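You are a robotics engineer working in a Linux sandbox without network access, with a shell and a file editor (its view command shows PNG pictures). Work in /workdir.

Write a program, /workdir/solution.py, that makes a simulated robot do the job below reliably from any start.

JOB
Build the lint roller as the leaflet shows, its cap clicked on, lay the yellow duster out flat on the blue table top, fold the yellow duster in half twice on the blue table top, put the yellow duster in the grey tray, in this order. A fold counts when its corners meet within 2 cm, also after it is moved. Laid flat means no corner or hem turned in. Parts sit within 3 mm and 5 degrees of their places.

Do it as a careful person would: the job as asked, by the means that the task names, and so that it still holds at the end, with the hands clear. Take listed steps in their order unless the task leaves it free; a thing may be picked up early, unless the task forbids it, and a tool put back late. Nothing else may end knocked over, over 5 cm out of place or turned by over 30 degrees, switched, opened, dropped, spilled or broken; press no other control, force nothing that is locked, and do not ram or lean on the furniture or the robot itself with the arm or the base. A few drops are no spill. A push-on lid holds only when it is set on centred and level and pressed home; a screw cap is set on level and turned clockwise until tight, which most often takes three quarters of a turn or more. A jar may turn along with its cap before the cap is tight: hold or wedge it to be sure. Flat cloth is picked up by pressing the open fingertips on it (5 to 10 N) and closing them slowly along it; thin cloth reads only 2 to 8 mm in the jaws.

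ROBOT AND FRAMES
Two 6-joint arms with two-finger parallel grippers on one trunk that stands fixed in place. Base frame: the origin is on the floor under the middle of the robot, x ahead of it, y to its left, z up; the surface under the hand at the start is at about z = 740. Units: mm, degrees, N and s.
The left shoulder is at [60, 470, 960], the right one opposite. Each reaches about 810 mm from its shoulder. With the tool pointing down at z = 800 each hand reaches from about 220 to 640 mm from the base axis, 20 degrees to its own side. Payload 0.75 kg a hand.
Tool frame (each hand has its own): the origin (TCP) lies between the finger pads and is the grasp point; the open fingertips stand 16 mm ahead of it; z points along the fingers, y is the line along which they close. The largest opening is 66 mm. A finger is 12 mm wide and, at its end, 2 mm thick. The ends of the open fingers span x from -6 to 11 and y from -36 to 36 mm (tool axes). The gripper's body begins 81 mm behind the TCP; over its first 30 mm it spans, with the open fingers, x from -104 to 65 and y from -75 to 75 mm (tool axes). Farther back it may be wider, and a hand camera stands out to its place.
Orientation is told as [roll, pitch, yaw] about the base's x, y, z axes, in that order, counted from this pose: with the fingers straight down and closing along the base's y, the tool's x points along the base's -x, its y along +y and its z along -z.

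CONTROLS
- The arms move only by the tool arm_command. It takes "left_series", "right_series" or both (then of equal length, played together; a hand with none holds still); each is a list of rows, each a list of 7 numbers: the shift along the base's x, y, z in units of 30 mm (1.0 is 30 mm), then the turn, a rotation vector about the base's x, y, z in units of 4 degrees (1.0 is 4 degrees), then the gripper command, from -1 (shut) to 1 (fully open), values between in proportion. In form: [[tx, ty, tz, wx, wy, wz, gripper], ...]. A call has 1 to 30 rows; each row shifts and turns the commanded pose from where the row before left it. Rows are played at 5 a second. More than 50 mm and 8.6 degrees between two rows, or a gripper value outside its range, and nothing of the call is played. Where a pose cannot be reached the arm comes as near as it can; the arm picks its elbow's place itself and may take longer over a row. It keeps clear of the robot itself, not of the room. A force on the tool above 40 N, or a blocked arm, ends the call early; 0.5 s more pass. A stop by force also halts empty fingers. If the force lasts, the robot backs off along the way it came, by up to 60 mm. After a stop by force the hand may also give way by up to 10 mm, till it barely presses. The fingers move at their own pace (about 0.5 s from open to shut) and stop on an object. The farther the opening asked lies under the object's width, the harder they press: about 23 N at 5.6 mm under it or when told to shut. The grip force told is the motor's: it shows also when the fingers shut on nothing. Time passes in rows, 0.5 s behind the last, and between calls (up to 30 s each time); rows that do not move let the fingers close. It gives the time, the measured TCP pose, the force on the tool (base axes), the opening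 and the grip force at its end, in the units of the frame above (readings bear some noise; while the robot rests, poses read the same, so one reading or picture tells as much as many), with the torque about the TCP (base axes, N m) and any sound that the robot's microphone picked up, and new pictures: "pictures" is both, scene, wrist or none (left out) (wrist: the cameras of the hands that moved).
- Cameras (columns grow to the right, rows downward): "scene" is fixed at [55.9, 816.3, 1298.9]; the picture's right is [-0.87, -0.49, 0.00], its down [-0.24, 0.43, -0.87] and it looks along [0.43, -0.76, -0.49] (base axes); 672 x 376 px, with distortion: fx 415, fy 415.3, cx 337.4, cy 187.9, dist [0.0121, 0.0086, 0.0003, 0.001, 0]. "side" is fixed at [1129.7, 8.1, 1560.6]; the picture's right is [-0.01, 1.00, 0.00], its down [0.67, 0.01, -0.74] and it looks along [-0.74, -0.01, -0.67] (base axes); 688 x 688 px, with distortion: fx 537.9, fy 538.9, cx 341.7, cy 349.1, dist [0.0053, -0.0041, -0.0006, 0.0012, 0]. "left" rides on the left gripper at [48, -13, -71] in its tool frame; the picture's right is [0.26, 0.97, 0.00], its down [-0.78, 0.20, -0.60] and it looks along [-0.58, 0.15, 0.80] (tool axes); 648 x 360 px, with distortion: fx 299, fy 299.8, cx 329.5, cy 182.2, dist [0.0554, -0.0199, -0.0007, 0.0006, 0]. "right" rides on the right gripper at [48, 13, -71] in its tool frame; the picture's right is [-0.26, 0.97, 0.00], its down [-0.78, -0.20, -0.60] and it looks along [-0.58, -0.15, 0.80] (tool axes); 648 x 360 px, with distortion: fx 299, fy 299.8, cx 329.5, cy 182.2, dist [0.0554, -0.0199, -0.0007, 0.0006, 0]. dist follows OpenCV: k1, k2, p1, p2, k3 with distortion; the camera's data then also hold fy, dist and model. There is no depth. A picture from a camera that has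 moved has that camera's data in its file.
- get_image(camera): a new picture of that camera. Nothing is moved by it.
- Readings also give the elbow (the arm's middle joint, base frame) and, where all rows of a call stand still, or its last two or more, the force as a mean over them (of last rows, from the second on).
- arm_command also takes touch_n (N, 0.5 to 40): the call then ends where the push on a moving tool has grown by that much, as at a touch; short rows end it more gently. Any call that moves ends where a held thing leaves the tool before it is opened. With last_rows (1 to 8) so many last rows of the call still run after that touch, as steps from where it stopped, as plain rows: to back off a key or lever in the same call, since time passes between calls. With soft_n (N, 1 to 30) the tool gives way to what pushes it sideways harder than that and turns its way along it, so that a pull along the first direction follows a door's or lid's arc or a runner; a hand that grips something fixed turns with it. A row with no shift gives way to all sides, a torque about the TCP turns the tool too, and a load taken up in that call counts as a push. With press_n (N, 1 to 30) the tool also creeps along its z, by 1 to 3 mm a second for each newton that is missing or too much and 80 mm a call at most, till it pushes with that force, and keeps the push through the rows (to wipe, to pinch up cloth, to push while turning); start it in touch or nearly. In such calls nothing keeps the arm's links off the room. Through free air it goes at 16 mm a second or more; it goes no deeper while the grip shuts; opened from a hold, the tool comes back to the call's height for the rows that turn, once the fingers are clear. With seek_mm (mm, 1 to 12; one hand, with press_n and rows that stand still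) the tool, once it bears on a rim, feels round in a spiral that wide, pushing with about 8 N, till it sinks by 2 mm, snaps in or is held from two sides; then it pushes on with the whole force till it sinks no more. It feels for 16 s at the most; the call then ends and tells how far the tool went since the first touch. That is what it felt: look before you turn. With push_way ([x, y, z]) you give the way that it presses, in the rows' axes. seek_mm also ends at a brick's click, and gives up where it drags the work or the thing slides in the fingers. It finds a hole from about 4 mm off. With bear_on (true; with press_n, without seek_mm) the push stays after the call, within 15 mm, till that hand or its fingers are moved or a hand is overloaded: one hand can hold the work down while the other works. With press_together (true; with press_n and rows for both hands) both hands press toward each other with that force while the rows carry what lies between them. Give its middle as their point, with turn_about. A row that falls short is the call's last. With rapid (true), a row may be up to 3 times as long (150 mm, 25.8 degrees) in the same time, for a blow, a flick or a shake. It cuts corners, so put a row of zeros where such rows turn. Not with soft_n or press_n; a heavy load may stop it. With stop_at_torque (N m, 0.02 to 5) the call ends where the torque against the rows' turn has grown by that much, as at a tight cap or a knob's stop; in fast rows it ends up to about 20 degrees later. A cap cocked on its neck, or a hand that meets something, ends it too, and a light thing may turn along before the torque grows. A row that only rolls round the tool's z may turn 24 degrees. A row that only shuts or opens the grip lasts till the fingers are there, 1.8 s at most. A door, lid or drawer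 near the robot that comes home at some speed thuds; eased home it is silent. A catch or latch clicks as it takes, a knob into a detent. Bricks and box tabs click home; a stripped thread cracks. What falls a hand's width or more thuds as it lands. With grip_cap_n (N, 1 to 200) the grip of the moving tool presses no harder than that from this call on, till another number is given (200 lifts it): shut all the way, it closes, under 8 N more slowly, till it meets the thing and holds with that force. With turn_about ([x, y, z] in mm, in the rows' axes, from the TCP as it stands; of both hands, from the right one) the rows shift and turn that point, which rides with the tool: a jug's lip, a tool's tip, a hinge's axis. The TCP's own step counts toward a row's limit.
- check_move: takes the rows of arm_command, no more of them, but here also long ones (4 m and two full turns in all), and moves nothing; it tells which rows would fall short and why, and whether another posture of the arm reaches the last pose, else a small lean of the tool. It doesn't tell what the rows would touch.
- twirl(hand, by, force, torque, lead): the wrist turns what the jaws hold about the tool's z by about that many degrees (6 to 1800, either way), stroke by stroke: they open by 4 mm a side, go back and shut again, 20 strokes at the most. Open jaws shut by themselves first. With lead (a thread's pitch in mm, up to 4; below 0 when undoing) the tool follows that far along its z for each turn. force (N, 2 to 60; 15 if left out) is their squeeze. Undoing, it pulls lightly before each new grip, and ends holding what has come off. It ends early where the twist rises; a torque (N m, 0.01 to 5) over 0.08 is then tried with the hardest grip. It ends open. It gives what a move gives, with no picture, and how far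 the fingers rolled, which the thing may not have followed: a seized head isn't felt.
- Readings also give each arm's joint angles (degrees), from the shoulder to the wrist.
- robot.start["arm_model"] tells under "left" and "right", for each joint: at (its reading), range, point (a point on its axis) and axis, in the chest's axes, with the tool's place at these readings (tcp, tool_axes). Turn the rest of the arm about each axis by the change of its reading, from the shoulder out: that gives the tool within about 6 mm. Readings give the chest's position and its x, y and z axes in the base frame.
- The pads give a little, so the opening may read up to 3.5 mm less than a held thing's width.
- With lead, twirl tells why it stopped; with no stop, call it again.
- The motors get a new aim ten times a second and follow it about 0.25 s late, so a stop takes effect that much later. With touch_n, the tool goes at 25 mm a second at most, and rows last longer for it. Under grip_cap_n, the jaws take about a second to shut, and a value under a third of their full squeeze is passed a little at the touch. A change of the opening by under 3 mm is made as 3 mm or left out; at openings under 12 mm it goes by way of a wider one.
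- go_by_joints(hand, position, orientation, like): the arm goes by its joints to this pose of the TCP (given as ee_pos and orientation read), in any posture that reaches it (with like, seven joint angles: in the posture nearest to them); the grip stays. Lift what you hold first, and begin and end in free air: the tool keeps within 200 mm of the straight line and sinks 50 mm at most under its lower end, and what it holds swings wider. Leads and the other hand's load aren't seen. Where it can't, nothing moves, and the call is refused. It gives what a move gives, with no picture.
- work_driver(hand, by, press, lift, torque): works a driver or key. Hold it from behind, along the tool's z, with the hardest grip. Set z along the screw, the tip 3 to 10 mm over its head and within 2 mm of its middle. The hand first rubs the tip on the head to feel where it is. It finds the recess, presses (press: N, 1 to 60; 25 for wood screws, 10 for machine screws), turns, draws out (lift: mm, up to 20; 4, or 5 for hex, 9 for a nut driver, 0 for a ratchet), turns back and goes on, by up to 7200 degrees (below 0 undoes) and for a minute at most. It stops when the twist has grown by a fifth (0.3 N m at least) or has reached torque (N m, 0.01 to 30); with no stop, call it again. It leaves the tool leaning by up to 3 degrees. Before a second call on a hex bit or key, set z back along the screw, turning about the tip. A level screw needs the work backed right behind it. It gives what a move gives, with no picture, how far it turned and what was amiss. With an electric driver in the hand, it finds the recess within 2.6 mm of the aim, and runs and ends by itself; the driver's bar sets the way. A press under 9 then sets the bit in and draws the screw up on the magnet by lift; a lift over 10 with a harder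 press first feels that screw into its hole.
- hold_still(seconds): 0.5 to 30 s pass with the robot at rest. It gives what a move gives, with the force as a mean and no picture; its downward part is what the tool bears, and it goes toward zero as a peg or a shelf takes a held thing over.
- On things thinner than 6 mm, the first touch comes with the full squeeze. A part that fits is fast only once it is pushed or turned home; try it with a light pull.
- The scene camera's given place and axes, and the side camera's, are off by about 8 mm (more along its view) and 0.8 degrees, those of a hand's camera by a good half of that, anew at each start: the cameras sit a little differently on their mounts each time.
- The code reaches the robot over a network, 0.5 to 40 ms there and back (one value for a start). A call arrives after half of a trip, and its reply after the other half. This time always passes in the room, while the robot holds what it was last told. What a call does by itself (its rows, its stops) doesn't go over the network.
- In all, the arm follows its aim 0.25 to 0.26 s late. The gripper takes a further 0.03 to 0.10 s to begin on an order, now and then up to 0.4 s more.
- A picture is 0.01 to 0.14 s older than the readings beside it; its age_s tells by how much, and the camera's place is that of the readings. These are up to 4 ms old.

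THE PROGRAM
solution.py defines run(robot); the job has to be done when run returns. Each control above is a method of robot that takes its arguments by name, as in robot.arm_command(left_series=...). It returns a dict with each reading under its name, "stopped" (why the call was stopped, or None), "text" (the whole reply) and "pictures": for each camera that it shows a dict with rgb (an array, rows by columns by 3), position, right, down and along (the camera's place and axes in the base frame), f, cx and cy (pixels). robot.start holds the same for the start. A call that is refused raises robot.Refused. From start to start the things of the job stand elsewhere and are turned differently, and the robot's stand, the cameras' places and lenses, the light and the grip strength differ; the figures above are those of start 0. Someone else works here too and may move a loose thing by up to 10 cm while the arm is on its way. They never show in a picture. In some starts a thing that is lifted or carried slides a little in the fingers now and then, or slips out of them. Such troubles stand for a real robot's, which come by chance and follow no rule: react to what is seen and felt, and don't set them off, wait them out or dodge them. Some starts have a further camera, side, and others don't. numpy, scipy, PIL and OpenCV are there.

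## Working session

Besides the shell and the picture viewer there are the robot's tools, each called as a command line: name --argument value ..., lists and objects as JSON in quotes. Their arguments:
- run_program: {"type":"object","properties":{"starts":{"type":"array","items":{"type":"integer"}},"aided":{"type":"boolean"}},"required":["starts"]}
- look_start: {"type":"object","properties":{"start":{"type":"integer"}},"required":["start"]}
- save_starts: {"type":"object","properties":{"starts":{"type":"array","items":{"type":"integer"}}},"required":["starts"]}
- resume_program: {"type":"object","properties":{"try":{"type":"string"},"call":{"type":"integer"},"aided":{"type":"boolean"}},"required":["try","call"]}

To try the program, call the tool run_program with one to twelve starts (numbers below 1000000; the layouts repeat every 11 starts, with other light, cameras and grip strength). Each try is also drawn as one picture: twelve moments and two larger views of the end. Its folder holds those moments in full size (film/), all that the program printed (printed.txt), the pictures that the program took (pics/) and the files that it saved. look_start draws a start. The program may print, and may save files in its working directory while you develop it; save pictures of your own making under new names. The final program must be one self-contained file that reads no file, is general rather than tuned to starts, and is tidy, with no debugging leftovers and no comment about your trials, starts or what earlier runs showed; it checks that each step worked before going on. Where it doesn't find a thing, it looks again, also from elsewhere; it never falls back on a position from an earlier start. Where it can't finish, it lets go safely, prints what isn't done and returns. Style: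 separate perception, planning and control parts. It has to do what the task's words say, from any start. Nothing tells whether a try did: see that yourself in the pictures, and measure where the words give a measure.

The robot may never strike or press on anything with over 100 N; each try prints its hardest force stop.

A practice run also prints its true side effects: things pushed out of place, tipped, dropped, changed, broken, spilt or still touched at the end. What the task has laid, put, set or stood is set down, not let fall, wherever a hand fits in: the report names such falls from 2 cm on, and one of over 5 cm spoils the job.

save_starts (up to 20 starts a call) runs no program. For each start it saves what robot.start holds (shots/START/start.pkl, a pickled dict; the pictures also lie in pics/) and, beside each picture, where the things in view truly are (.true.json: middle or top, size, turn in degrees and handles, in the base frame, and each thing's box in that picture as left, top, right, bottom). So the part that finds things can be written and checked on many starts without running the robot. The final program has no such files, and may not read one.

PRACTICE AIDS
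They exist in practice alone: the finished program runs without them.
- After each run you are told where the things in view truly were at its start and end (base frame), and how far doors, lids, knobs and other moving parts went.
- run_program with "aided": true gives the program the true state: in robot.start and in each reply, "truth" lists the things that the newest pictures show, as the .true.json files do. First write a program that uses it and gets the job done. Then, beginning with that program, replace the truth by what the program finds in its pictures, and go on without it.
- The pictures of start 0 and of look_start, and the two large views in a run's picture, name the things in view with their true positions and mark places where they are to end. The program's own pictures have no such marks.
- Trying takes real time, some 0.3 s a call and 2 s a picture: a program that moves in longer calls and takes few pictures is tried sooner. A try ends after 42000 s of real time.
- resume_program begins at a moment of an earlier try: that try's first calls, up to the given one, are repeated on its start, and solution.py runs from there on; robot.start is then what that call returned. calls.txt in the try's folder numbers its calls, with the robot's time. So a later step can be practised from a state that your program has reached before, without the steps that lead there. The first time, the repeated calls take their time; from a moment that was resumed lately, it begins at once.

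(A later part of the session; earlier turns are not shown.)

```bash
cd /workdir && cat src/a_geometry.py src/b_vision.py
```

```text
"""Build a lint roller, then spread a duster, fold it twice and put it in a tray.

The program has five parts: geometry, perception, planning, control and the job.
Lengths are in mm and angles in degrees, in the robot's base frame unless told otherwise.
"""
from collections import namedtuple
from itertools import combinations, product

import cv2
import numpy as np
from scipy.optimize import least_squares
from scipy.spatial.transform import Rotation

# ======================================================================================
# Geometry
# ======================================================================================

TABLE_Z = 740.0
HANDS = ("left", "right")
OPEN, SHUT = 66.0, 0.0
UP = np.array([0.0, 0.0, 1.0])
TOOL_DOWN = np.diag([-1.0, 1.0, -1.0])


class Failure(Exception):
    """A step of the job can't be done."""


def unit(v):
    v = np.asarray(v, float)
    return v / np.maximum(np.linalg.norm(v, axis=-1, keepdims=True), 1e-9)


def norm(v):
    return np.linalg.norm(v, axis=-1)


def rot(vector):
    """The matrix of a rotation vector."""
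    return cv2.Rodrigues(np.radians(np.asarray(vector, float)))[0]


def rotvec(matrix):
    return np.degrees(Rotation.from_matrix(matrix).as_rotvec())


def turn_between(a, b):
    """The least rotation that takes direction a to direction b."""
    axis = np.cross(a, b)
    return rot(unit(axis) * np.degrees(np.arctan2(norm(axis), np.dot(a, b))))


def heading(v):
    return np.degrees(np.arctan2(v[1], v[0]))


def toward(angle):
    return np.array([np.cos(np.radians(angle)), np.sin(np.radians(angle))])


def wrap(angle):
    return (angle + 180) % 360 - 180


def at_height(xy, z):
    return np.array([xy[0], xy[1], z], float)


def tool_axes(azimuth, lean):
    """Tool axes with the fingers leaning from straight down toward the azimuth."""
    return rot([0, 0, azimuth]) @ rot([0, -lean, 0]) @ TOOL_DOWN


class Pose(namedtuple("Pose", "p R")):
    """A place p and axes R (as columns)."""

    def __matmul__(self, other):
        return Pose(self.p + self.R @ other.p, self.R @ other.R)

    def inverse(self):
        return Pose(-self.p @ self.R, self.R.T)

    def to_world(self, points):
        return np.asarray(points, float) @ self.R.T + self.p

    def to_local(self, points):
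        return (np.asarray(points, float) - self.p) @ self.R

    def shifted(self, by):
        return Pose(self.p + by, self.R)

    def nudged(self, step):
        """Shifted by step[:3] and turned by step[3:], both in its own axes."""
        return self @ Pose(np.asarray(step[:3], float), rot(step[3:]))

    def step_to(self, other):
        change = self.inverse() @ other
        return np.r_[change.p, rotvec(change.R)]


def between(a, b, share):
    """The pose that lies by that share along the straight way from pose a to pose b."""
    return a.nudged(share * a.step_to(b))


def upright(xy, z=TABLE_Z):
    return Pose(at_height(xy, z), np.eye(3))


class Arm:
    """The kinematics of one arm, with the calibration of its joints and its camera."""

    UPPER = np.array([60.0, 0.0, 300.0])
    FOREARM, HAND = 300.0, 199.75
    LIMITS = np.array([[-170, -98, 22, -120, 18, -168], [170, 66, 170, 120, 121, 168]])
    LINK_TO_TOOL = np.array([[0.0, 0, 1], [0, 1, 0], [-1, 0, 0]])

    def __init__(self, hand):
        self.hand = hand
        self.side = side = 1 if hand == "right" else -1
        self.shoulder = np.array([60.0, -470.0 * side, 960.0])
        self.offsets = np.zeros(6)
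        along = unit([-0.5766, -0.1527 * side, 0.8026])
        right = unit(np.cross([0, 0, side], along) * side * -1)
        self.mount = Pose(np.array([48.1, 12.7 * side, -71.4]),
                          np.column_stack([right, np.cross(along, right), along]))

    def links(self, q):
        """The elbow, the wrist and the tool's pose at the joint angles q."""
        waist = rot([0, 0, self.side * q[0]])
        elbow = self.shoulder + waist @ rot([0, q[1], 0]) @ self.UPPER
        forearm = waist @ rot([0, q[1] + q[2] - 90, 0])
        wrist = elbow + self.FOREARM * forearm[:, 0]
        axes = (forearm @ rot([self.side * q[3], 0, 0]) @ rot([0, q[4], 0])
                @ rot([self.side * q[5], 0, 0]) @ self.LINK_TO_TOOL)
        return elbow, wrist, Pose(wrist + self.HAND * axes[:, 2], axes)

    def pose(self, q):
        return self.links(q)[2]

    def joints(self, pose):
        """The joint angles for a tool pose, with the arm stretched where it is too far."""
        span = pose.p - self.HAND * pose.R[:, 2] - self.shoulder
        upper = norm(self.UPPER)
        length = np.clip(norm(span), 20, upper + self.FOREARM - 1e-6)
        rise = np.degrees(np.arcsin(unit(span)[2]))
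        at_shoulder, at_wrist = (np.degrees(np.arccos((a * a + length ** 2 - b * b) / (2 * a * length)))
                                 for a, b in ((upper, self.FOREARM), (self.FOREARM, upper)))
        lift = np.degrees(np.arctan2(self.UPPER[2], self.UPPER[0])) - rise - at_shoulder
        dip = at_wrist - rise
        m = (rot([0, 0, heading(span)]) @ rot([0, dip, 0])).T @ pose.R @ self.LINK_TO_TOOL.T
        return np.array([self.side * heading(span), lift, dip + 90 - lift,
                         self.side * heading([-m[2, 0], m[1, 0]]),
                         np.degrees(np.arccos(np.clip(m[0, 0], -1, 1))),
                         self.side * heading([m[0, 2], m[0, 1]])])

    def leeway(self, pose):
        """How far the joints are from their limits at a tool pose; below zero it is out of reach."""
        q = self.joints(pose) - self.offsets
        return min((q - self.LIMITS[0]).min(), (self.LIMITS[1] - q).min())

    def reading(self, reply):
        """The joint angles and the tool's pose as the motors tell them."""
        q = np.delete(np.array(reply[self.hand + "_joint angles"], float), 2)
        turn = Rotation.from_euler("xyz", reply[self.hand + "_orientation"], degrees=True)
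        return q, Pose(np.array(reply[self.hand + "_ee_pos"], float), turn.as_matrix() @ TOOL_DOWN)

    def corrected(self, q, told, play=0.0):
        """Where the tool truly is when the motors tell q and the pose told."""
        return self.pose(q + self.offsets + play) @ self.pose(q).inverse() @ told

    def as_told(self, pose):
        """What the motors tell when the tool truly is at the pose."""
        return self.pose(self.joints(pose) - self.offsets)

    def outward(self, point):
        return heading(np.asarray(point)[:2] - self.shoulder[:2])


# The roller's parts as stacks of round or ten-sided prisms (radius, bottom, top, sides),
# with the further circles (radius, height) that show on them.
Shape = namedtuple("Shape", "prisms circles")
SHAPES = {
    "holder": Shape([(36.0, 0, 5, 0), (16.4, 5, 48.7, 0)], []),
    "handle": Shape([(10.9, 48.7, 97.2, 0), (28.0, 97.2, 101.2, 0), (5.0, 101.2, 210.5, 0)], [(3.4, 213.4)]),
    "ring": Shape([(16.2, 0, 12, 10)], [(5.25, 12)]),
    "drum": Shape([(18.15, 0, 88, 10)], [(5.2, 88)]),
    "roll": Shape([(23.5, 0, 100, 0)], [(19.7, 100)]),
    "cap": Shape([(21.7, 0, 4.4, 10), (10.5, 4.4, 18, 0)], []),
    "cover": Shape([(27.2, 0, 125, 0)], []),
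}
SHAPES["stand"] = Shape(SHAPES["holder"].prisms + SHAPES["handle"].prisms, SHAPES["handle"].circles)
PARTS = ("ring", "drum", "roll", "cap", "cover")

# A body's pose has its origin in the middle of its foot and its z along its axis.
Body = namedtuple("Body", "name pose")


def height_of(name):
    return SHAPES[name].prisms[-1][2]


def radius_of(name):
    return max(prism[0] for prism in SHAPES[name].prisms)


# ======================================================================================
# Perception: pictures, outlines and calibration
# ======================================================================================

def soft(value, low, high):
    """A ramp from 0 at low to 1 at high."""
    return np.clip((value - low) / (high - low), 0, 1).astype(np.float32)


class View:
    """A picture of a hand's camera, with the arm's readings at that moment."""

    def __init__(self, arm, picture, reply):
        self.arm = arm
        self.q, self.told = arm.reading(reply)
        self.opening = reply[arm.hand + "_grip_width"]
        self.play = np.zeros(6)
        self.rgb = np.asarray(picture["rgb"])
        self.smooth = cv2.GaussianBlur(self.rgb.astype(np.float32), (0, 0), 0.6)
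        self.matrix = np.array([[picture["f"], 0, picture["cx"]],
                                [0, picture.get("fy", picture["f"]), picture["cy"]], [0, 0, 1.0]])
        self.distortion = np.array(picture.get("dist", np.zeros(5)), float)
        self.refresh()

    def refresh(self):
        """Take the arm's newest calibration over."""
        self.tool = self.arm.corrected(self.q, self.told, self.play)
        self.camera = self.tool @ self.arm.mount
        self.free = self._free_of_fingers()

    def _free_of_fingers(self):
        mask = np.zeros(self.rgb.shape[:2], np.uint8)
        for side in (-1, 1):
            rings = [np.array([[x, side * (self.opening / 2 + y), z] for x in xs for y in ys])
                     for z, xs, ys in FINGER_SECTIONS]
            for near, far in zip(rings, rings[1:]):
                corners = self.project(np.vstack([near, far]), self.arm.mount)
                cv2.fillConvexPoly(mask, cv2.convexHull(np.clip(corners, -4e3, 4e3).astype(np.int32)), 1)
        free = cv2.dilate(mask, np.ones((7, 7), np.uint8)) == 0
        free[:4] = free[-3:] = free[:, :3] = free[:, -3:] = False
        return free

    def project(self, points, camera=None):
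        local = (camera or self.camera).to_local(points)
        depth = np.maximum(local[..., 2], 1e-2)
        x, y = local[..., 0] / depth, local[..., 1] / depth
        k1, k2, p1, p2, k3 = self.distortion
        r2 = np.minimum(x * x + y * y, 1.8)
        gain = 1 + r2 * (k1 + r2 * (k2 + r2 * k3))
        xy = np.clip(x * y, -1, 1)
        u = x * gain + 2 * p1 * xy + p2 * (r2 + 2 * np.minimum(x * x, 2))
        v = y * gain + 2 * p2 * xy + p1 * (r2 + 2 * np.minimum(y * y, 2))
        return np.stack([u, v], -1) * np.diag(self.matrix)[:2] + self.matrix[:2, 2]

    def rays(self, pixels):
        flat = cv2.undistortPoints(np.asarray(pixels, float).reshape(-1, 1, 2), self.matrix, self.distortion)
        return unit(np.column_stack([flat.reshape(-1, 2), np.ones(len(flat))]) @ self.camera.R.T)

    def on_level(self, pixels, z):
        """Where the pixels' rays meet the level z."""
        rays = self.rays(pixels)
        return self.camera.p + rays * ((z - self.camera.p[2]) / np.minimum(rays[:, 2], -0.05))[:, None]

    def sample(self, image, pixels):
        """The image's values at the pixels (rows by columns by 2), zero outside."""
        pixels = np.clip(pixels, -50, 2000).astype(np.float32)
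        return cv2.remap(image, pixels[..., 0], pixels[..., 1], cv2.INTER_LINEAR)

    def shows(self, pixels):
        column, row = np.clip(np.round(pixels), 0, np.array(self.free.shape[::-1]) - 1).astype(int).T
        return self.free[row, column].T

    @property
    def colours(self):
        """How well each pixel fits each of the colours of the job, from 0 to 1."""
        if not hasattr(self, "_colours"):
            red, green, blue = np.moveaxis(np.log(self.smooth + 8), 2, 0)
            light, cool = (red + green + blue) / 3, blue - red
            table = self.free & (cool > 0.15) & (blue > green + 0.05) & (light > 3.9)
            if table.sum() > 2000:
                light, cool = light - np.median(light[table]), cool - np.median(cool[table])
            else:
                light, cool = light - 4.85, cool - 0.4
            plain = soft(np.abs(red - green), 0.3, 0.2) * soft(np.abs(blue - green), 0.4, 0.25)
            self._colours = {
                "table": soft(cool, -0.28, -0.16) * soft(blue - green, 0.0, 0.06) * soft(light, -0.95, -0.7),
                "dark": soft(light, -0.4, -0.75),
                "grey": plain * soft(cool, -0.08, -0.2) * soft(light, -0.5, -0.25),
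                "white": plain * soft(cool, -0.15, -0.28) * soft(light, -0.05, 0.2),
                "teal": soft(green - red, 0.35, 0.55) * soft(blue - green, 0.2, 0.08),
                "orange": soft(red - green, 0.22, 0.34) * soft(green - blue, 0.2, 0.35) * soft(light, -1.1, -0.7),
                "yellow": soft(1.0 * (green - blue) - 1.0 * np.abs(red - green - 0.1), 0.3, 0.55),
            }
        return self._colours

    def edges(self, pixels, normals, reach):
        """The best edge along each normal: its pixel, and its strength from 0 to 1."""
        steps = np.arange(-reach - 1, reach + 1.01, 0.5)
        line = pixels[:, None] + steps[None, :, None] * normals[:, None]
        along = (normals[:, ::-1] * [-1, 1])[:, None]
        profile = sum(self.sample(self.smooth, line + k * along) for k in (-1, 0, 1)) / 3
        slope = norm(profile[:, 2:] - profile[:, :-2])
        before, here, after = slope[:, :-2], slope[:, 1:-1], slope[:, 2:]
        merit = np.sqrt(here) * (here >= before) * (here >= after) * np.exp(-0.78 * (steps[2:-2] / reach) ** 2)
        best = np.arange(len(pixels)), merit.argmax(1)
        a, b, c = before[best], here[best], after[best]
        offset = steps[2:-2][best[1]] + 0.5 * np.clip(0.5 * (a - c) / np.minimum(a - 2 * b + c, -1e-6), -1, 1)
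        return pixels + offset[:, None] * normals, soft(b, 4, 16) * (merit[best] > 0)


# A finger's cross sections in the tool frame: z, the span in x, the span in y beyond the opening.
FINGER_SECTIONS = [(15.4, (-0.9, 8.7), (0, 2.2)), (-30, (-19, 21), (3, 22)), (-40, (-28, 31), (3, 28)),
                   (-52, (-26, 29), (3, 28)), (-66, (-19, 21), (3, 27))]

# Model points (in the frame of their owner) and the edges that were found for them.
Match = namedtuple("Match", "points pixels normals weights")


def match_edges(view, pose, points, tangents, reach, camera=None):
    pixels = view.project(pose.to_world(points), camera)
    normals = unit(view.project(pose.to_world(points + 0.1 * tangents), camera) - pixels)[:, ::-1] * [1, -1]
    if not len(points):
        return Match(points, pixels, normals, np.zeros(0))
    found, weights = view.edges(pixels, normals, reach)
    return Match(points, found, normals, weights)


def misfit(view, pose, match, camera=None):
    """How far the model's points lie from their edges, in pixels."""
    return np.sum((view.project(pose.to_world(match.points), camera) - match.pixels) * match.normals, 1)


def calibrate_mount(view):
    """Find where the camera sits on the hand from the straight edges of the open fingers."""
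    points, tangents = [], []
    for side in (-1, 1):
        def corner(x, y, z):
            return np.array([x, side * (view.opening / 2 + y), z])
        for a, b, share in ((corner(-0.9, 0, 15.4), corner(8.7, 0, 15.4), np.linspace(0.15, 0.85, 10)),
                            (corner(-0.9, 0, 15.4), corner(-17.2, 4.4, -30), np.linspace(0.03, 0.8, 25)),
                            (corner(8.7, 2.2, 15.4), corner(18.0, 21.4, -30), np.linspace(0.03, 0.8, 25))):
            points.append(a + share[:, None] * (b - a))
            tangents.append(np.tile(unit(b - a), (len(share), 1)))
    points, tangents = np.vstack(points), np.vstack(tangents)
    tool, nominal = Pose(np.zeros(3), np.eye(3)), Arm(view.arm.hand).mount
    value = view.smooth.max(2)
    dark = cv2.morphologyEx((value < 0.42 * np.median(value[:100])).astype(np.uint8), cv2.MORPH_OPEN, np.ones((3, 3)))
    distance = np.minimum(sum(cv2.distanceTransform(m, cv2.DIST_L2, 3) for m in (dark, 1 - dark)), 10)
    shifts = np.mgrid[-14:15:1.5, -12:13:1.5, -14:15:2.0].reshape(3, -1).T
    pixels = view.project(points[None] - shifts[:, None], nominal)
    start = nominal.shifted(shifts[view.sample(10 - distance, pixels).mean(1).argmax()])
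    step, spread = nominal.step_to(start), np.array([4, 4, 4, 0.3, 0.3, 0.3])
    for reach in (8, 5, 3, 2):
        match = match_edges(view, tool, points, tangents, reach, nominal.nudged(step))
        step = least_squares(lambda s: np.r_[match.weights * misfit(view, tool, match, nominal.nudged(s)),
                                             0.3 * s / spread], step, loss="cauchy", f_scale=reach / 3).x
    fits = np.abs(misfit(view, tool, match, nominal.nudged(step))) < 0.7
    if np.mean(fits * match.weights) < 0.6:
        return False
    view.arm.mount = nominal.nudged(step)
    view.refresh()
    return True


def hidden_by(body, eye, points):
    """Which of the points the body hides from the eye."""
    origin = body.pose.to_local(eye)
    ray = body.pose.to_local(points) - origin
    ray[:, 2] += 1e-9
    a, b = np.sum(ray[:, :2] ** 2, 1) + 1e-12, ray[:, :2] @ origin[:2]
    hidden = np.zeros(len(points), bool)
    for radius, bottom, top, sides in SHAPES[body.name].prisms:
        square = b * b - a * (origin[:2] @ origin[:2] - (radius - (0.9 if sides else 0.3)) ** 2)
        root = np.sqrt(np.maximum(square, 0))
        ends = (np.array([[bottom + 0.2], [top - 0.2]]) - origin[2]) / ray[:, 2]
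        enter = np.maximum.reduce([(-b - root) / a, ends.min(0), np.zeros_like(a)])
        leave = np.minimum.reduce([(-b + root) / a, ends.max(0), np.ones_like(a)])
        hidden |= (square > 0) & (leave > enter)
    return hidden


def outline(view, body, others=(), flats=False):
    """The visible points of a body's outline and their tangents, in the body's frame.

    With flats, a ten-sided prism is known to have flats that face the body's y axis.
    """
    shape, eye = SHAPES[body.name], body.pose.to_local(view.camera.p)
    points, tangents = [], []
    rims = [(r, h, sides) for r, *ends, sides in shape.prisms for h in ends if r > 6 or h == ends[0]]
    for radius, height, sides in rims + [(r, h, 0) for r, h in shape.circles]:
        count = int(np.clip(600 * radius / norm(eye - height * UP), 12, 90))
        angle = (np.arange(count) + 0.5) * 360 / count
        facing = (angle // 36 + 0.5) * 36 if sides and flats else angle
        if sides and flats:
            radius = 0.97 * radius / np.cos(np.radians(angle - facing))
        points.append(np.column_stack([*(radius * toward(angle)), np.full(count, height)]))
        tangents.append(np.column_stack([*toward(facing + 90), np.zeros(count)]))
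    for radius, bottom, top, sides in shape.prisms:
        if top - bottom > 8 and norm(eye[:2]) > 1.2 * radius:
            heights = np.linspace(bottom + 2, top - 2, int((top - bottom) / 3))
            for side in (-1, 1):
                angle = heading(eye) + side * np.degrees(np.arccos(radius / norm(eye[:2])))
                place = 1.02 * radius * toward(round(angle / 36) * 36) if sides and flats else radius * toward(angle)
                points.append(np.array([at_height(place, h) for h in heights]))
                tangents.append(np.tile(UP, (len(heights), 1)))
    points, tangents = np.vstack(points), np.vstack(tangents)
    world = body.pose.to_world(points)
    seen = view.shows(view.project(world))
    for other in (body, *others):
        seen &= ~hidden_by(other, view.camera.p, world)
    return points[seen], tangents[seen]


def match_body(view, body, reach, others=(), flats=False):
    return match_edges(view, body.pose, *outline(view, body, others, flats), reach)


# A fitted body, the share of its outline that was found, and the edges that were matched.
Fit = namedtuple("Fit", "body quality match")


def fit_body(view, body, spread, reach=6, others=(), flats=False, pivot=0.0, start=None):
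    """Fit a body's pose to the edges in a view.

    spread tells how far it may be off (shifts and turns in its own axes, about the point
    at the height pivot on its axis); start is a first guess of that step.
    """
    lift = Pose(pivot * UP, np.eye(3))
    centre, spread = body.pose @ lift, np.asarray(spread, float)

    def moved(step):
        return centre.nudged(step) @ lift.inverse()

    step = np.zeros(6) if start is None else np.array(start, float)
    for width in (reach, 0.7 * reach, 0.45 * reach, 2.0, 2.0):
        width = max(width, 2.0)
        match = match_body(view, Body(body.name, moved(step)), width, others, flats)
        if len(match.points) < 12:
            return Fit(body, 0.0, match)
        for _ in range(3):
            error = misfit(view, moved(step), match)
            slope = np.column_stack([(misfit(view, moved(step + 0.01 * e), match) - error) / 0.01 for e in np.eye(6)])
            weight = match.weights / (1 + (3.5 * error / width) ** 2) / (0.6 * width) ** 2
            step = step - np.linalg.solve(slope.T @ (weight[:, None] * slope) + np.diag(spread ** -2.0),
                                          slope.T @ (weight * error) + step / spread ** 2)
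    slack = 0.6 + 150 / norm(moved(step).to_world(match.points) - view.camera.p).mean()
    found = match.weights * (np.abs(misfit(view, moved(step), match)) < min(slack, 1.6))
    return Fit(Body(body.name, moved(step)), float(found.mean()), match)


# What shows around a standing thing's axis at the height of its plainest face:
# rings (inner radius, outer radius) with the colour that is there, or with "-" isn't.
LOOKS = {
    "stand": (101.2, [(11, 25, "teal"), (32, 37, "-teal")]),
    "ring": (12, [(8, 14, "dark"), (20, 25, "-dark"), (20, 25, "table")]),
    "drum": (88, [(0, 3.5, "dark"), (8, 15, "grey"), (8, 15, "-dark")]),
    "roll": (100, [(0, 17, "dark"), (20.8, 22.6, "white")]),
    "cap": (6, [(0, 19, "teal"), (27, 32, "-teal"), (27, 32, "table")]),
    "cover": (125, [(0, 24, "orange"), (30, 34, "-orange")]),
}


def level_grid(low, high, z, pitch):
    """Points on a level, pitch apart: rows along x, columns along y."""
    xs, ys = (np.arange(a, b, pitch) for a, b in zip(low, high))
    return np.stack([*np.meshgrid(xs, ys, indexing="ij"), np.full((len(xs), len(ys)), z)], -1)


def find_standing(view, name, low, high, spread):
    """The fits of the best places, within a rectangle, at which the thing may stand."""
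    height, rings = LOOKS[name]
    grid = level_grid(np.subtract(low, 40), np.add(high, 40), TABLE_Z + height, 1.5)
    pixels = view.project(grid)
    seen = view.sample(view.free.astype(np.float32), pixels)
    radius = 1.5 * norm(np.moveaxis(np.mgrid[-25:26, -25:26], 0, -1))
    score = np.ones(seen.shape, np.float32)
    for inner, outer, colour in rings:
        kernel = ((radius >= inner) & (radius <= outer)).astype(np.float32)
        kernel /= kernel.sum()
        value = view.sample(view.colours[colour.lstrip("-")], pixels)
        value = 1 - value if colour[0] == "-" else value
        cover = cv2.filter2D(seen, -1, kernel, borderType=cv2.BORDER_CONSTANT)
        score *= cv2.filter2D(value * seen, -1, kernel, borderType=cv2.BORDER_CONSTANT) / np.maximum(cover, 0.75)
    if name == "cover":
        light = view.sample(np.log(view.smooth[..., 1] + 8), pixels)
        top, rim = (((radius > a) & (radius < b)).astype(np.float32) for a, b in ((21, 26), (29, 34)))
        score *= soft(cv2.filter2D(light, -1, top / top.sum() - rim / rim.sum()), -0.3, 0.3)
    fits = []
    for _ in range(3):
        row, column = np.unravel_index(score.argmax(), score.shape)
        if score[row, column] < 0.2:
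            break
        fit = fit_body(view, Body(name, upright(grid[row, column])), spread, pivot=height)
        if len(fit.match.points) >= 25:
            fits.append(fit._replace(quality=fit.quality * min(1.0, 0.4 + score[row, column])))
        cv2.circle(score, (int(column), int(row)), 14, 0, -1)
    return sorted(fits, key=lambda fit: -fit.quality)


def face_centre(body):
    return body.pose.to_world(LOOKS[body.name][0] * UP)


def agreeing(sightings, within):
    """Of (view, fit) pairs, the best group that tells one place, one fit a view."""
    best, best_weight = [], 0.0
    for _, seed in sightings:
        group = {}
        for view, fit in sorted(sightings, key=lambda pair: pair[1].quality):
            if norm(face_centre(fit.body) - face_centre(seed.body)) < within:
                group[view] = fit
        weight = sum(fit.quality ** 3 for fit in group.values())
        if weight > best_weight:
            best, best_weight = list(group.items()), weight
    return best


def calibrate_joints(arms, sightings):
    """Solve for the joints' offsets and the places of the things that the views show.

    sightings maps a thing's name to its (view, fit) pairs. Returns the things as bodies.
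    """
    views = list({view: None for pairs in sightings.values() for view, _ in pairs})
    places = {name: np.median([face_centre(fit.body)[:2] for _, fit in pairs], 0) for name, pairs in sightings.items()}
    matches = {(view, name): fit.match for name, pairs in sightings.items() for view, fit in pairs}
    index, count = {}, 0
    for key, size in [(arm, 6) for arm in arms] + [(view, 6) for view in views] + [(name, 2) for name in places]:
        index[key], count = np.arange(count, count + size), count + size
    priors = {arm: np.array([0.6, 0.6, 0.6, 2, 2, 3]) for arm in arms}
    priors.update({view: np.array([0.1, 0.1, 0.1, 0.15, 0.15, 0.2]) for view in views})
    for tolerance in (40, 15, 6, 3, 1.5, 1, 0.7, 0.7):
        bodies = {name: Body(name, upright(xy)) for name, xy in places.items()}
        normal, gradient = 1e-6 * np.eye(count), np.zeros(count)
        for key, spread in priors.items():
            normal[index[key], index[key]] += spread ** -2.0
            gradient[index[key]] += (key.play if key in views else key.offsets) / spread ** 2
        for view in views:
            varied = [view.arm.corrected(view.q, view.told, view.play + 0.01 * e) @ view.arm.mount for e in np.eye(6)]
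            for name, body in bodies.items():
                if (view, name) not in matches:
                    continue
                if tolerance <= 1:
                    matches[view, name] = match_body(view, body, 2.5, [b for b in bodies.values() if b is not body])
                match = matches[view, name]
                error = misfit(view, body.pose, match)
                by_joint = [misfit(view, body.pose, match, camera) for camera in varied]
                by_place = [misfit(view, body.pose.shifted(0.01 * e), match) for e in np.eye(3)[:2]]
                slope = (np.column_stack(2 * by_joint + by_place) - error[:, None]) / 0.01
                weight = match.weights / (1 + (error / tolerance) ** 2) / (1 + 0.3 * tolerance) ** 2
                rows = np.r_[index[view.arm], index[view], index[name]]
                normal[np.ix_(rows, rows)] += slope.T @ (weight[:, None] * slope)
                gradient[rows] += slope.T @ (weight * error)
        step = -np.linalg.solve(normal, gradient)
        for arm in arms:
            arm.offsets = arm.offsets + step[index[arm]]
        for view in views:
            view.play = view.play + step[index[view]]
            view.refresh()
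        places = {name: xy + step[index[name]] for name, xy in places.items()}
    return {name: Body(name, upright(xy)) for name, xy in places.items()}
```

```bash
cd /workdir && cat src/c_scene.py src/e_planning.py src/f_control.py src/g_survey.py
```

```text
# ======================================================================================
# Perception: the things on the table
# ======================================================================================

PARTS_AREA = (180, -250), (700, 560)
LEAFLET_SIZE = (195, 420, 265)
LEAFLET_LEAN = 36
TRAY_SIZE, TRAY_RIM, TRAY_FLOOR = 250, 770.0, 744.0


def find_parts(views, name, low, high, spread=(4, 4, 3, 1.5, 1.5, 1)):
    """The (view, fit) pairs that agree on where a standing thing is."""
    sightings = [(view, fit) for view in views for fit in find_standing(view, name, low, high, spread)
                 if fit.quality > 0.45]
    group = agreeing(sightings, 4.5 * spread[0])
    return group if any(fit.quality > 0.6 for _, fit in group) else []


def contrast_map(views, colour, grid):
    """From 1 where the views show the colour at the grid's points to -1 where they show the table."""
    total, count = np.zeros(grid.shape[:2], np.float32), 0.5
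    for view in views:
        pixels = view.project(grid)
        total += view.sample((view.colours[colour] - view.colours["table"]) * view.free, pixels)
        count = count + view.sample(view.free.astype(np.float32), pixels)
    return total / count


def find_patch(views, colour, low, high, z, inside, around, turns):
    """The pose at which a rectangle shows a colour and the rest of a larger one shows the table.

    The rectangles are (lowest x, highest x, half the width in y) in the pose's own frame.
    """
    pitch = 4.0
    grid = level_grid(low, high, z, pitch)
    contrast = contrast_map(views, colour, grid)
    offsets = np.moveaxis(np.mgrid[-62:63, -62:63], 0, -1) * pitch
    best = 0.45, None
    for turn in turns:
        x, y = offsets @ toward(turn), np.abs(offsets @ toward(turn + 90))
        core, whole = ((x > a) & (x < b) & (y < c) for a, b, c in (inside, around))
        kernel = core / core.sum() - (whole & ~core) / (whole & ~core).sum()
        score = cv2.filter2D(contrast, -1, kernel.astype(np.float32), borderType=cv2.BORDER_CONSTANT)
        if score.max() > best[0]:
            best = score.max(), Pose(grid.reshape(-1, 3)[score.argmax()], rot([0, 0, turn]))
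    return best[1]


def find_leaflet(views):
    """The middle of the foot of the leaflet's face, with x pointing away from the robot."""
    half = LEAFLET_SIZE[1] / 2
    return find_patch(views, "white", (380, -250), (850, 750), TABLE_Z,
                      (0, 30, half), (-30, 30, half + 20), range(-30, 31, 2))


def find_tray(views):
    """The middle of the tray at the height of its rim."""
    half = TRAY_SIZE / 2
    return find_patch(views, "grey", (150, -750), (750, -50), TRAY_RIM,
                      (-half, half, half), (-half - 25, half + 25, half + 25), range(-44, 45, 2))


# ======================================================================================
# Planning: room to move, routes and grasps
# ======================================================================================

def box_points(*spans, pitch=9.0):
    """Points on the faces of a box."""
    axes = [np.linspace(a, b, int(np.ceil((b - a) / pitch)) + 1) for a, b in spans]
    points = np.stack(np.meshgrid(*axes), -1).reshape(-1, 3)
    return points[np.any((points == points.min(0)) | (points == points.max(0)), 1)]


# The gripper's rail, back plate, bracket, front block, motor and wrist in the tool frame.
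GRIPPER_POINTS = np.vstack([box_points(*spans) for spans in (
    ((-17, 17), (-75, 75), (-100, -76)), ((-35, 33), (-75, 75), (-101, -98)), ((-38, -20), (-13, 13), (-135, -87)),
    ((-115, -58), (-24, 24), (-138, -97)), ((-35, 15), (-22, 22), (-135, -100)), ((-33, 33), (-33, 33), (-225, -135)))])


def finger_points(opening):
    sections = np.array([[[x, side * (opening / 2 + y), z] for side in (-1, 1) for x in (*xs, np.mean(xs)) for y in ys]
                         for z, xs, ys in FINGER_SECTIONS])
    return np.vstack([np.linspace(a, b, 6).reshape(-1, 3) for a, b in zip(sections, sections[1:])])


def housing_points(arm):
    """The gripper without its fingers, in the tool frame."""
    return np.vstack([GRIPPER_POINTS, box_points((43, 66), (-11, 11), (-95, -73)) + [0, 13 * arm.side, 0]])


def body_points(body):
    return body.pose.to_world([at_height(radius * toward(angle), z)
                               for radius, bottom, top, _ in SHAPES[body.name].prisms
                               for z in np.linspace(bottom, top, int((top - bottom) / 10) + 2)
                               for angle in range(0, 360, 20)])


def distance_to(body, points):
    local = body.pose.to_local(points)
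    from_axis, distances = norm(local[:, :2]), []
    for radius, bottom, top, _ in SHAPES[body.name].prisms:
        gaps = np.column_stack([from_axis - radius, np.maximum(bottom - local[:, 2], local[:, 2] - top)])
        distances.append(norm(np.maximum(gaps, 0)) + np.minimum(gaps.max(1), 0))
    return np.min(distances, 0)


class Scene:
    """What is known to stand on the table."""

    def __init__(self):
        self.bodies = {}
        self.leaflet = self.tray = None

    def distance(self, points, skip=()):
        """How far each point is from the nearest obstacle other than the table."""
        x, _, z = points.T
        distances = [np.maximum.reduce([x - 177, z - 835, 780 - z])]
        distances += [distance_to(body, points) for name, body in self.bodies.items() if name not in skip]
        if self.leaflet is not None:
            x, y, z = self.leaflet.to_local(points).T
            cos, sin = toward(LEAFLET_LEAN)
            distances.append(np.maximum.reduce([z * sin - x * cos, x - LEAFLET_SIZE[0],
                                                np.abs(y) - LEAFLET_SIZE[1] / 2, z - LEAFLET_SIZE[2]]))
        if self.tray is not None and "tray" not in skip:
            x, y, z = self.tray.to_local(points).T
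            distances.append(np.maximum(np.maximum(np.abs(x), np.abs(y)) - TRAY_SIZE / 2, z))
        return np.min(distances, 0)

    def room(self, arm, pose, points, skip=()):
        """The least room around the arm at a pose; points are the hand's, in the tool frame."""
        elbow, wrist, _ = arm.links(arm.joints(pose))
        points = pose.to_world(points)
        return min(self.distance(points, skip).min(), points[:, 2].min() - TABLE_Z + 20,
                   self.distance(np.linspace(elbow, wrist, 12), skip).min() - 40)


def hand_points(arm, opening, held=None):
    """Points all over the hand and the body that it holds, in the tool frame."""
    return np.vstack([housing_points(arm), finger_points(opening)] + ([body_points(held)] if held else []))


def straight(start, goal, pace=40.0, turn=7.0):
    """The poses along the straight way to a goal, one for each row."""
    step = start.step_to(goal)
    count = int(np.ceil(max(norm(step[:3]) / pace, norm(step[3:]) / turn, 1e-3)))
    return [between(start, goal, share) for share in np.arange(1, count + 1) / count]


def by_joints(arm, start, goal, pace=40.0):
    """The poses along an even turn of all joints to a goal, one for each row."""
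    first, last = arm.joints(start), arm.joints(goal)
    fine = [arm.pose(q) for q in np.linspace(first, last, 9)]
    steps = np.array([a.step_to(b) for a, b in zip(fine, fine[1:])])
    count = int(np.ceil(8 * max(norm(steps[:, :3]).max() / pace, norm(steps[:, 3:]).max() / 7.5, 1e-3)))
    return [arm.pose(q) for q in np.linspace(first, last, count + 1)[1:]]


def raised(arm, pose, z):
    """A pose straight above the given one, at the height z or as near to it as the arm gets."""
    for height in np.arange(z, pose.p[2], -15.0):
        higher = Pose(at_height(pose.p, height), pose.R)
        if arm.leeway(higher) > 0:
            return higher
    return pose


def plan_route(scene, arm, start, goal, points, pace=40.0):
    """The lowest way between two poses that keeps clear of things, or else the clearest one."""
    wanted = min(30, *(scene.room(arm, pose, points) - 3 for pose in (start, goal)))
    best = -np.inf, None
    for z in (0, 860, 920, 980, 1030, 1080, 1130):
        first, last = raised(arm, start, z), raised(arm, goal, z)
        middle = by_joints(arm, first, last, pace)
        path = (straight(start, first, pace) if first is not start else []) + middle
        path += straight(last, goal, pace) if last is not goal else []
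        checked = [start] + path
        checked += [between(a, b, 0.5) for a, b in zip(checked, path)]
        room = min(scene.room(arm, pose, points) for pose in checked)
        room = min(room - wanted, *(scene.room(arm, pose, points) - 25 for pose in middle[2:-2]), np.inf)
        if room >= 0:
            return path
        best = max(best, (room, path), key=lambda pair: pair[0])
    return best[1]


# How a part is held: the tool's point that its axis runs through, that point's height on the
# part, the part's width there, the most that the fingers may press, and the leans to choose from.
Hold = namedtuple("Hold", "point height width squeeze leans")
HOLDS = {
    "ring": Hold((4, 0, 11), 7.5, 32.0, 200, (36, 42, 48)),
    "drum": Hold((2, 0, 4), 36.0, 35.5, 200, (30, 36, 44, 24)),
    "roll": Hold((2, 0, 4), 36.0, 47.0, 14, (33, 38, 45)),
    "cap": Hold((4, 0, 11), 12.0, 21.0, 200, (28, 36, 44, 20)),
    "cover": Hold((2, 0, 6), 40.0, 54.4, 16, (38, 44, 50)),
}
# The heights on the stand at which a part's foot clears everything, meets its guide and is seated.
Seat = namedtuple("Seat", "clear entry home")
SEATS = {"ring": Seat(213.4, 213.4, 101.2), "drum": Seat(213.4, 213.4, 113.2), "roll": Seat(213.4, 201.2, 101.2),
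         "cap": Seat(213.4, 213.4, 201.8), "cover": Seat(220.0, 206.0, 101.2)}
BACK_OFF = 75.0
HOVER = 25.0


def holding(body, azimuth, lean):
    """The tool's pose that holds an upright part."""
    hold, axes = HOLDS[body.name], tool_axes(azimuth, lean)
    return Pose(body.pose.p + hold.height * UP - axes @ hold.point, axes)


def carrying(held, place, azimuth):
    """The tool's pose that brings a held body to a place, with the fingers toward the azimuth."""
    axes = TOOL_DOWN @ turn_between(held.pose.R[:, 2], -UP)
    axes = turn_between(UP, place.R[:, 2]) @ rot([0, 0, azimuth + 90 - heading(axes[:, 1])]) @ axes
    return Pose(place.p - axes @ held.pose.p, axes)


def backed_off(pose, by=BACK_OFF):
    return pose.shifted(-by * pose.R[:, 2])


def on_stand(scene, height):
    return scene.bodies["stand"].pose.nudged([0, 0, height, 0, 0, 0])


def rate(scene, arm, poses, touched):
    """How well a row of poses suits the open hand, apart from the things it works on; below zero it doesn't."""
    leeway = min(arm.leeway(pose) for pose in poses)
    if leeway < 0:
        return leeway - 100
    points = hand_points(arm, OPEN)
    room = min(scene.room(arm, pose, points, touched) for pose in poses) - 4
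    if room < 0:
        return room
    return 18 + min(room, 16) + 0.3 * min(leeway, 15) - 0.1 * abs(arm.joints(poses[0])[5])


def plan_placing(scene, arm, held):
    """The rating of the best azimuth at which to lower a held part onto the stand, and that azimuth."""
    seat, options = SEATS[held.name], []
    built = ("stand", *PARTS[:PARTS.index(held.name)])
    for azimuth in np.arange(-96, 97, 12) + arm.outward(scene.bodies["stand"].pose.p):
        first, last = (carrying(held, on_stand(scene, height), azimuth) for height in (seat.clear + HOVER, seat.home))
        options.append((rate(scene, arm, [last, backed_off(last), between(first, last, 0.5), first], built), azimuth))
    return max(options)


def plan_grasp(scene, arm, body):
    """The rating of the best pose in which to take a standing part to the stand, and that pose."""
    options, leans = [], HOLDS[body.name].leans
    for lean in leans:
        placing, _ = plan_placing(scene, arm, Body(body.name, holding(body, 0, lean).inverse() @ body.pose))
        for azimuth in np.arange(-136, 137, 8) + arm.outward(body.pose.p):
            grasp = holding(body, azimuth, lean)
            poses = [grasp, backed_off(grasp, BACK_OFF / 2), backed_off(grasp), grasp.shifted(70 * UP),
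                     grasp.shifted(140 * UP)]
            rating = rate(scene, arm, poses, [body.name]) + 5 * min(placing, 0)
            options.append((rating - 0.3 * abs(lean - leans[0]) * (rating > 0), grasp))
    return max(options, key=lambda option: option[0])


# ======================================================================================
# Control
# ======================================================================================




class Rig:
    """Moves the hands to true poses and takes their pictures.

    Every move starts from where the tool is read to be, so the joints' lag never adds up.
    """

    def __init__(self, robot):
        self.robot, self.reply = robot, robot.start
        self.arms = {hand: Arm(hand) for hand in HANDS}
        self.openings = {hand: OPEN if self.width(hand) > 60 else SHUT for hand in HANDS}
        self.aims = {hand: self._told_place(hand) for hand in HANDS}
        self.held = dict.fromkeys(HANDS)
        self.heard = []
        self.scene = Scene()

    def pose(self, hand):
        return self.arms[hand].corrected(*self.arms[hand].reading(self.reply))

    def _told_place(self, hand):
        return np.array(self.reply[hand + "_ee_pos"], float)

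    def strain(self, hand):
        """How far the command lies from the tool: the soft joints push in proportion to it."""
        return self.aims[hand] - self._told_place(hand)

    def width(self, hand):
        return self.reply[hand + "_grip_width"]

    def force(self, hand):
        return np.array(self.reply.get(hand + "_mean force", self.reply[hand + "_force"]))

    def _rows(self, hand, path, count, opening):
        told = [self.arms[hand].as_told(pose) for pose in [self.pose(hand)] + list(path)]
        told += told[-1:] * (count - len(path))
        first, last = np.broadcast_to(self.openings[hand] if opening is None else opening, 2)
        self.openings[hand] = last
        return [[*map(float, np.r_[(b.p - a.p) / 30, rotvec(b.R @ a.R.T) / 4, width / 33 - 1])]
                for a, b, width in zip(told, told[1:], np.linspace(first, last, count))]

    def play(self, paths, rest=1, opening=None, **options):
        """Lead the hands along their paths, one pose a row. Returns why it was stopped, if it was.

        opening is what the fingers go to: one width, or one for the first and one for the last row.
        """
        count = max(map(len, paths.values())) + rest
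        rows = {hand: self._rows(hand, path, count, opening) for hand, path in paths.items()}
        for first in range(0, count, 30):
            series = {hand + "_series": part[first:first + 30] for hand, part in rows.items()}
            self.reply = self.robot.arm_command(**series, **options)
            self.heard.append(str(self.reply.get("heard", "")))
            for hand in paths:
                self.aims[hand] = self.aims[hand] + 30 * np.sum(series[hand + "_series"], 0)[:3]
                if self.reply["stopped"] or "press_n" in options:
                    self.aims[hand] = self._told_place(hand)
            if self.reply["stopped"]:
                break
        return self.reply["stopped"]

    def move(self, hand, goal, pace=40.0, **options):
        return self.play({hand: straight(self.pose(hand), goal, pace)}, **options)

    def shift(self, hand, by, **options):
        return self.move(hand, self.pose(hand).shifted(by), **options)

    def grip(self, hand, opening, rest=2, **options):
        return self.play({hand: []}, rest, opening, **options)

    def travel(self, hand, goal, **options):
        """Go to a pose that may be far off, clear of the things on the table."""
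        arm, held = self.arms[hand], self.held[hand]
        points = hand_points(arm, self.width(hand), held)
        path = plan_route(self.scene, arm, self.pose(hand), goal, points, 30.0 if held else 45.0)
        return self.play({hand: path}, **options)

    def settle(self, hand, goal, within=1.0, tries=8):
        """Take up the joints' friction until the tool is at the goal."""
        for _ in range(tries):
            step = self.pose(hand).step_to(goal)
            if norm(step[:3]) < within and norm(step[3:]) < within:
                return
            self.move(hand, goal, rest=0)

    def look(self, hand):
        """A picture of the hand's camera, once the arm is at rest."""
        self.play({hand: []}, pictures="wrist")
        return View(self.arms[hand], self.reply["pictures"][hand], self.reply)


# ======================================================================================
# The job: looking round
# ======================================================================================

def looking(x, y, z, azimuth, lean):
    return Pose(np.array([x, y, z], float), tool_axes(azimuth, lean))


PARKED = {"left": looking(300, 470, 1080, 0, 0), "right": looking(300, -440, 1080, 0, 0)}
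PART_VIEWS = {
    "left": [looking(330, 240, 1080, 0, 0), looking(370, 170, 1050, -10, -19), looking(320, 100, 1040, -50, -8),
             looking(370, 120, 1050, 55, -5), looking(370, 290, 1070, 0, -24), looking(380, 400, 1060, -25, -20),
             looking(430, 420, 1050, -95, 0), looking(280, 360, 1040, -15, 12)],
    "right": [looking(340, 0, 1050, 75, 15), looking(410, 0, 1010, 95, 18), looking(300, -20, 1010, 95, 5),
              looking(330, -60, 1060, 30, 5)],
}
TRAY_VIEWS = [looking(380, -300, 1080, 0, -15), looking(380, -420, 1080, 0, -20), looking(400, -280, 1070, -70, -10)]
SECOND_VIEWS = [looking(450, 330, 1060, 0, -15), looking(430, 130, 1050, -30, 0), looking(330, 330, 1050, -100, -15),
                looking(330, 150, 1050, 70, -15), looking(350, 60, 1030, -60, 0)]


def tour(rig, hand, poses):
    views = []
    for pose in poses:
        rig.travel(hand, pose)
        views.append(rig.look(hand))
    return views


def survey(rig):
    """Calibrate the arms and their cameras, and find everything on the table."""
    scene = rig.scene
    tray_views = tour(rig, "right", TRAY_VIEWS)
    views = tour(rig, "left", PART_VIEWS["left"])
    rig.travel("left", PARKED["left"])
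    views += tour(rig, "right", PART_VIEWS["right"])
    rig.travel("right", PARKED["right"])
    for arm in rig.arms.values():
        if not any(calibrate_mount(view) for view in tray_views + views if view.arm is arm):
            print(f"The {arm.hand} camera keeps its nominal place: the fingers don't show well.")
    for view in tray_views + views:
        view.refresh()
    sightings = {name: find_parts(views, name, *PARTS_AREA, spread=(10, 10, 10, 3, 3, 1)) for name in LOOKS}
    if min(map(len, sightings.values())) < 2:
        views += tour(rig, "left", SECOND_VIEWS)
        sightings = {name: find_parts(views, name, *PARTS_AREA, spread=(10, 10, 10, 3, 3, 1)) for name in LOOKS}
    scene.bodies = calibrate_joints(rig.arms.values(), {name: pairs for name, pairs in sightings.items() if pairs})
    for view in tray_views + views:
        view.refresh()
    scene.leaflet, scene.tray = find_leaflet(views), find_tray(tray_views)
```

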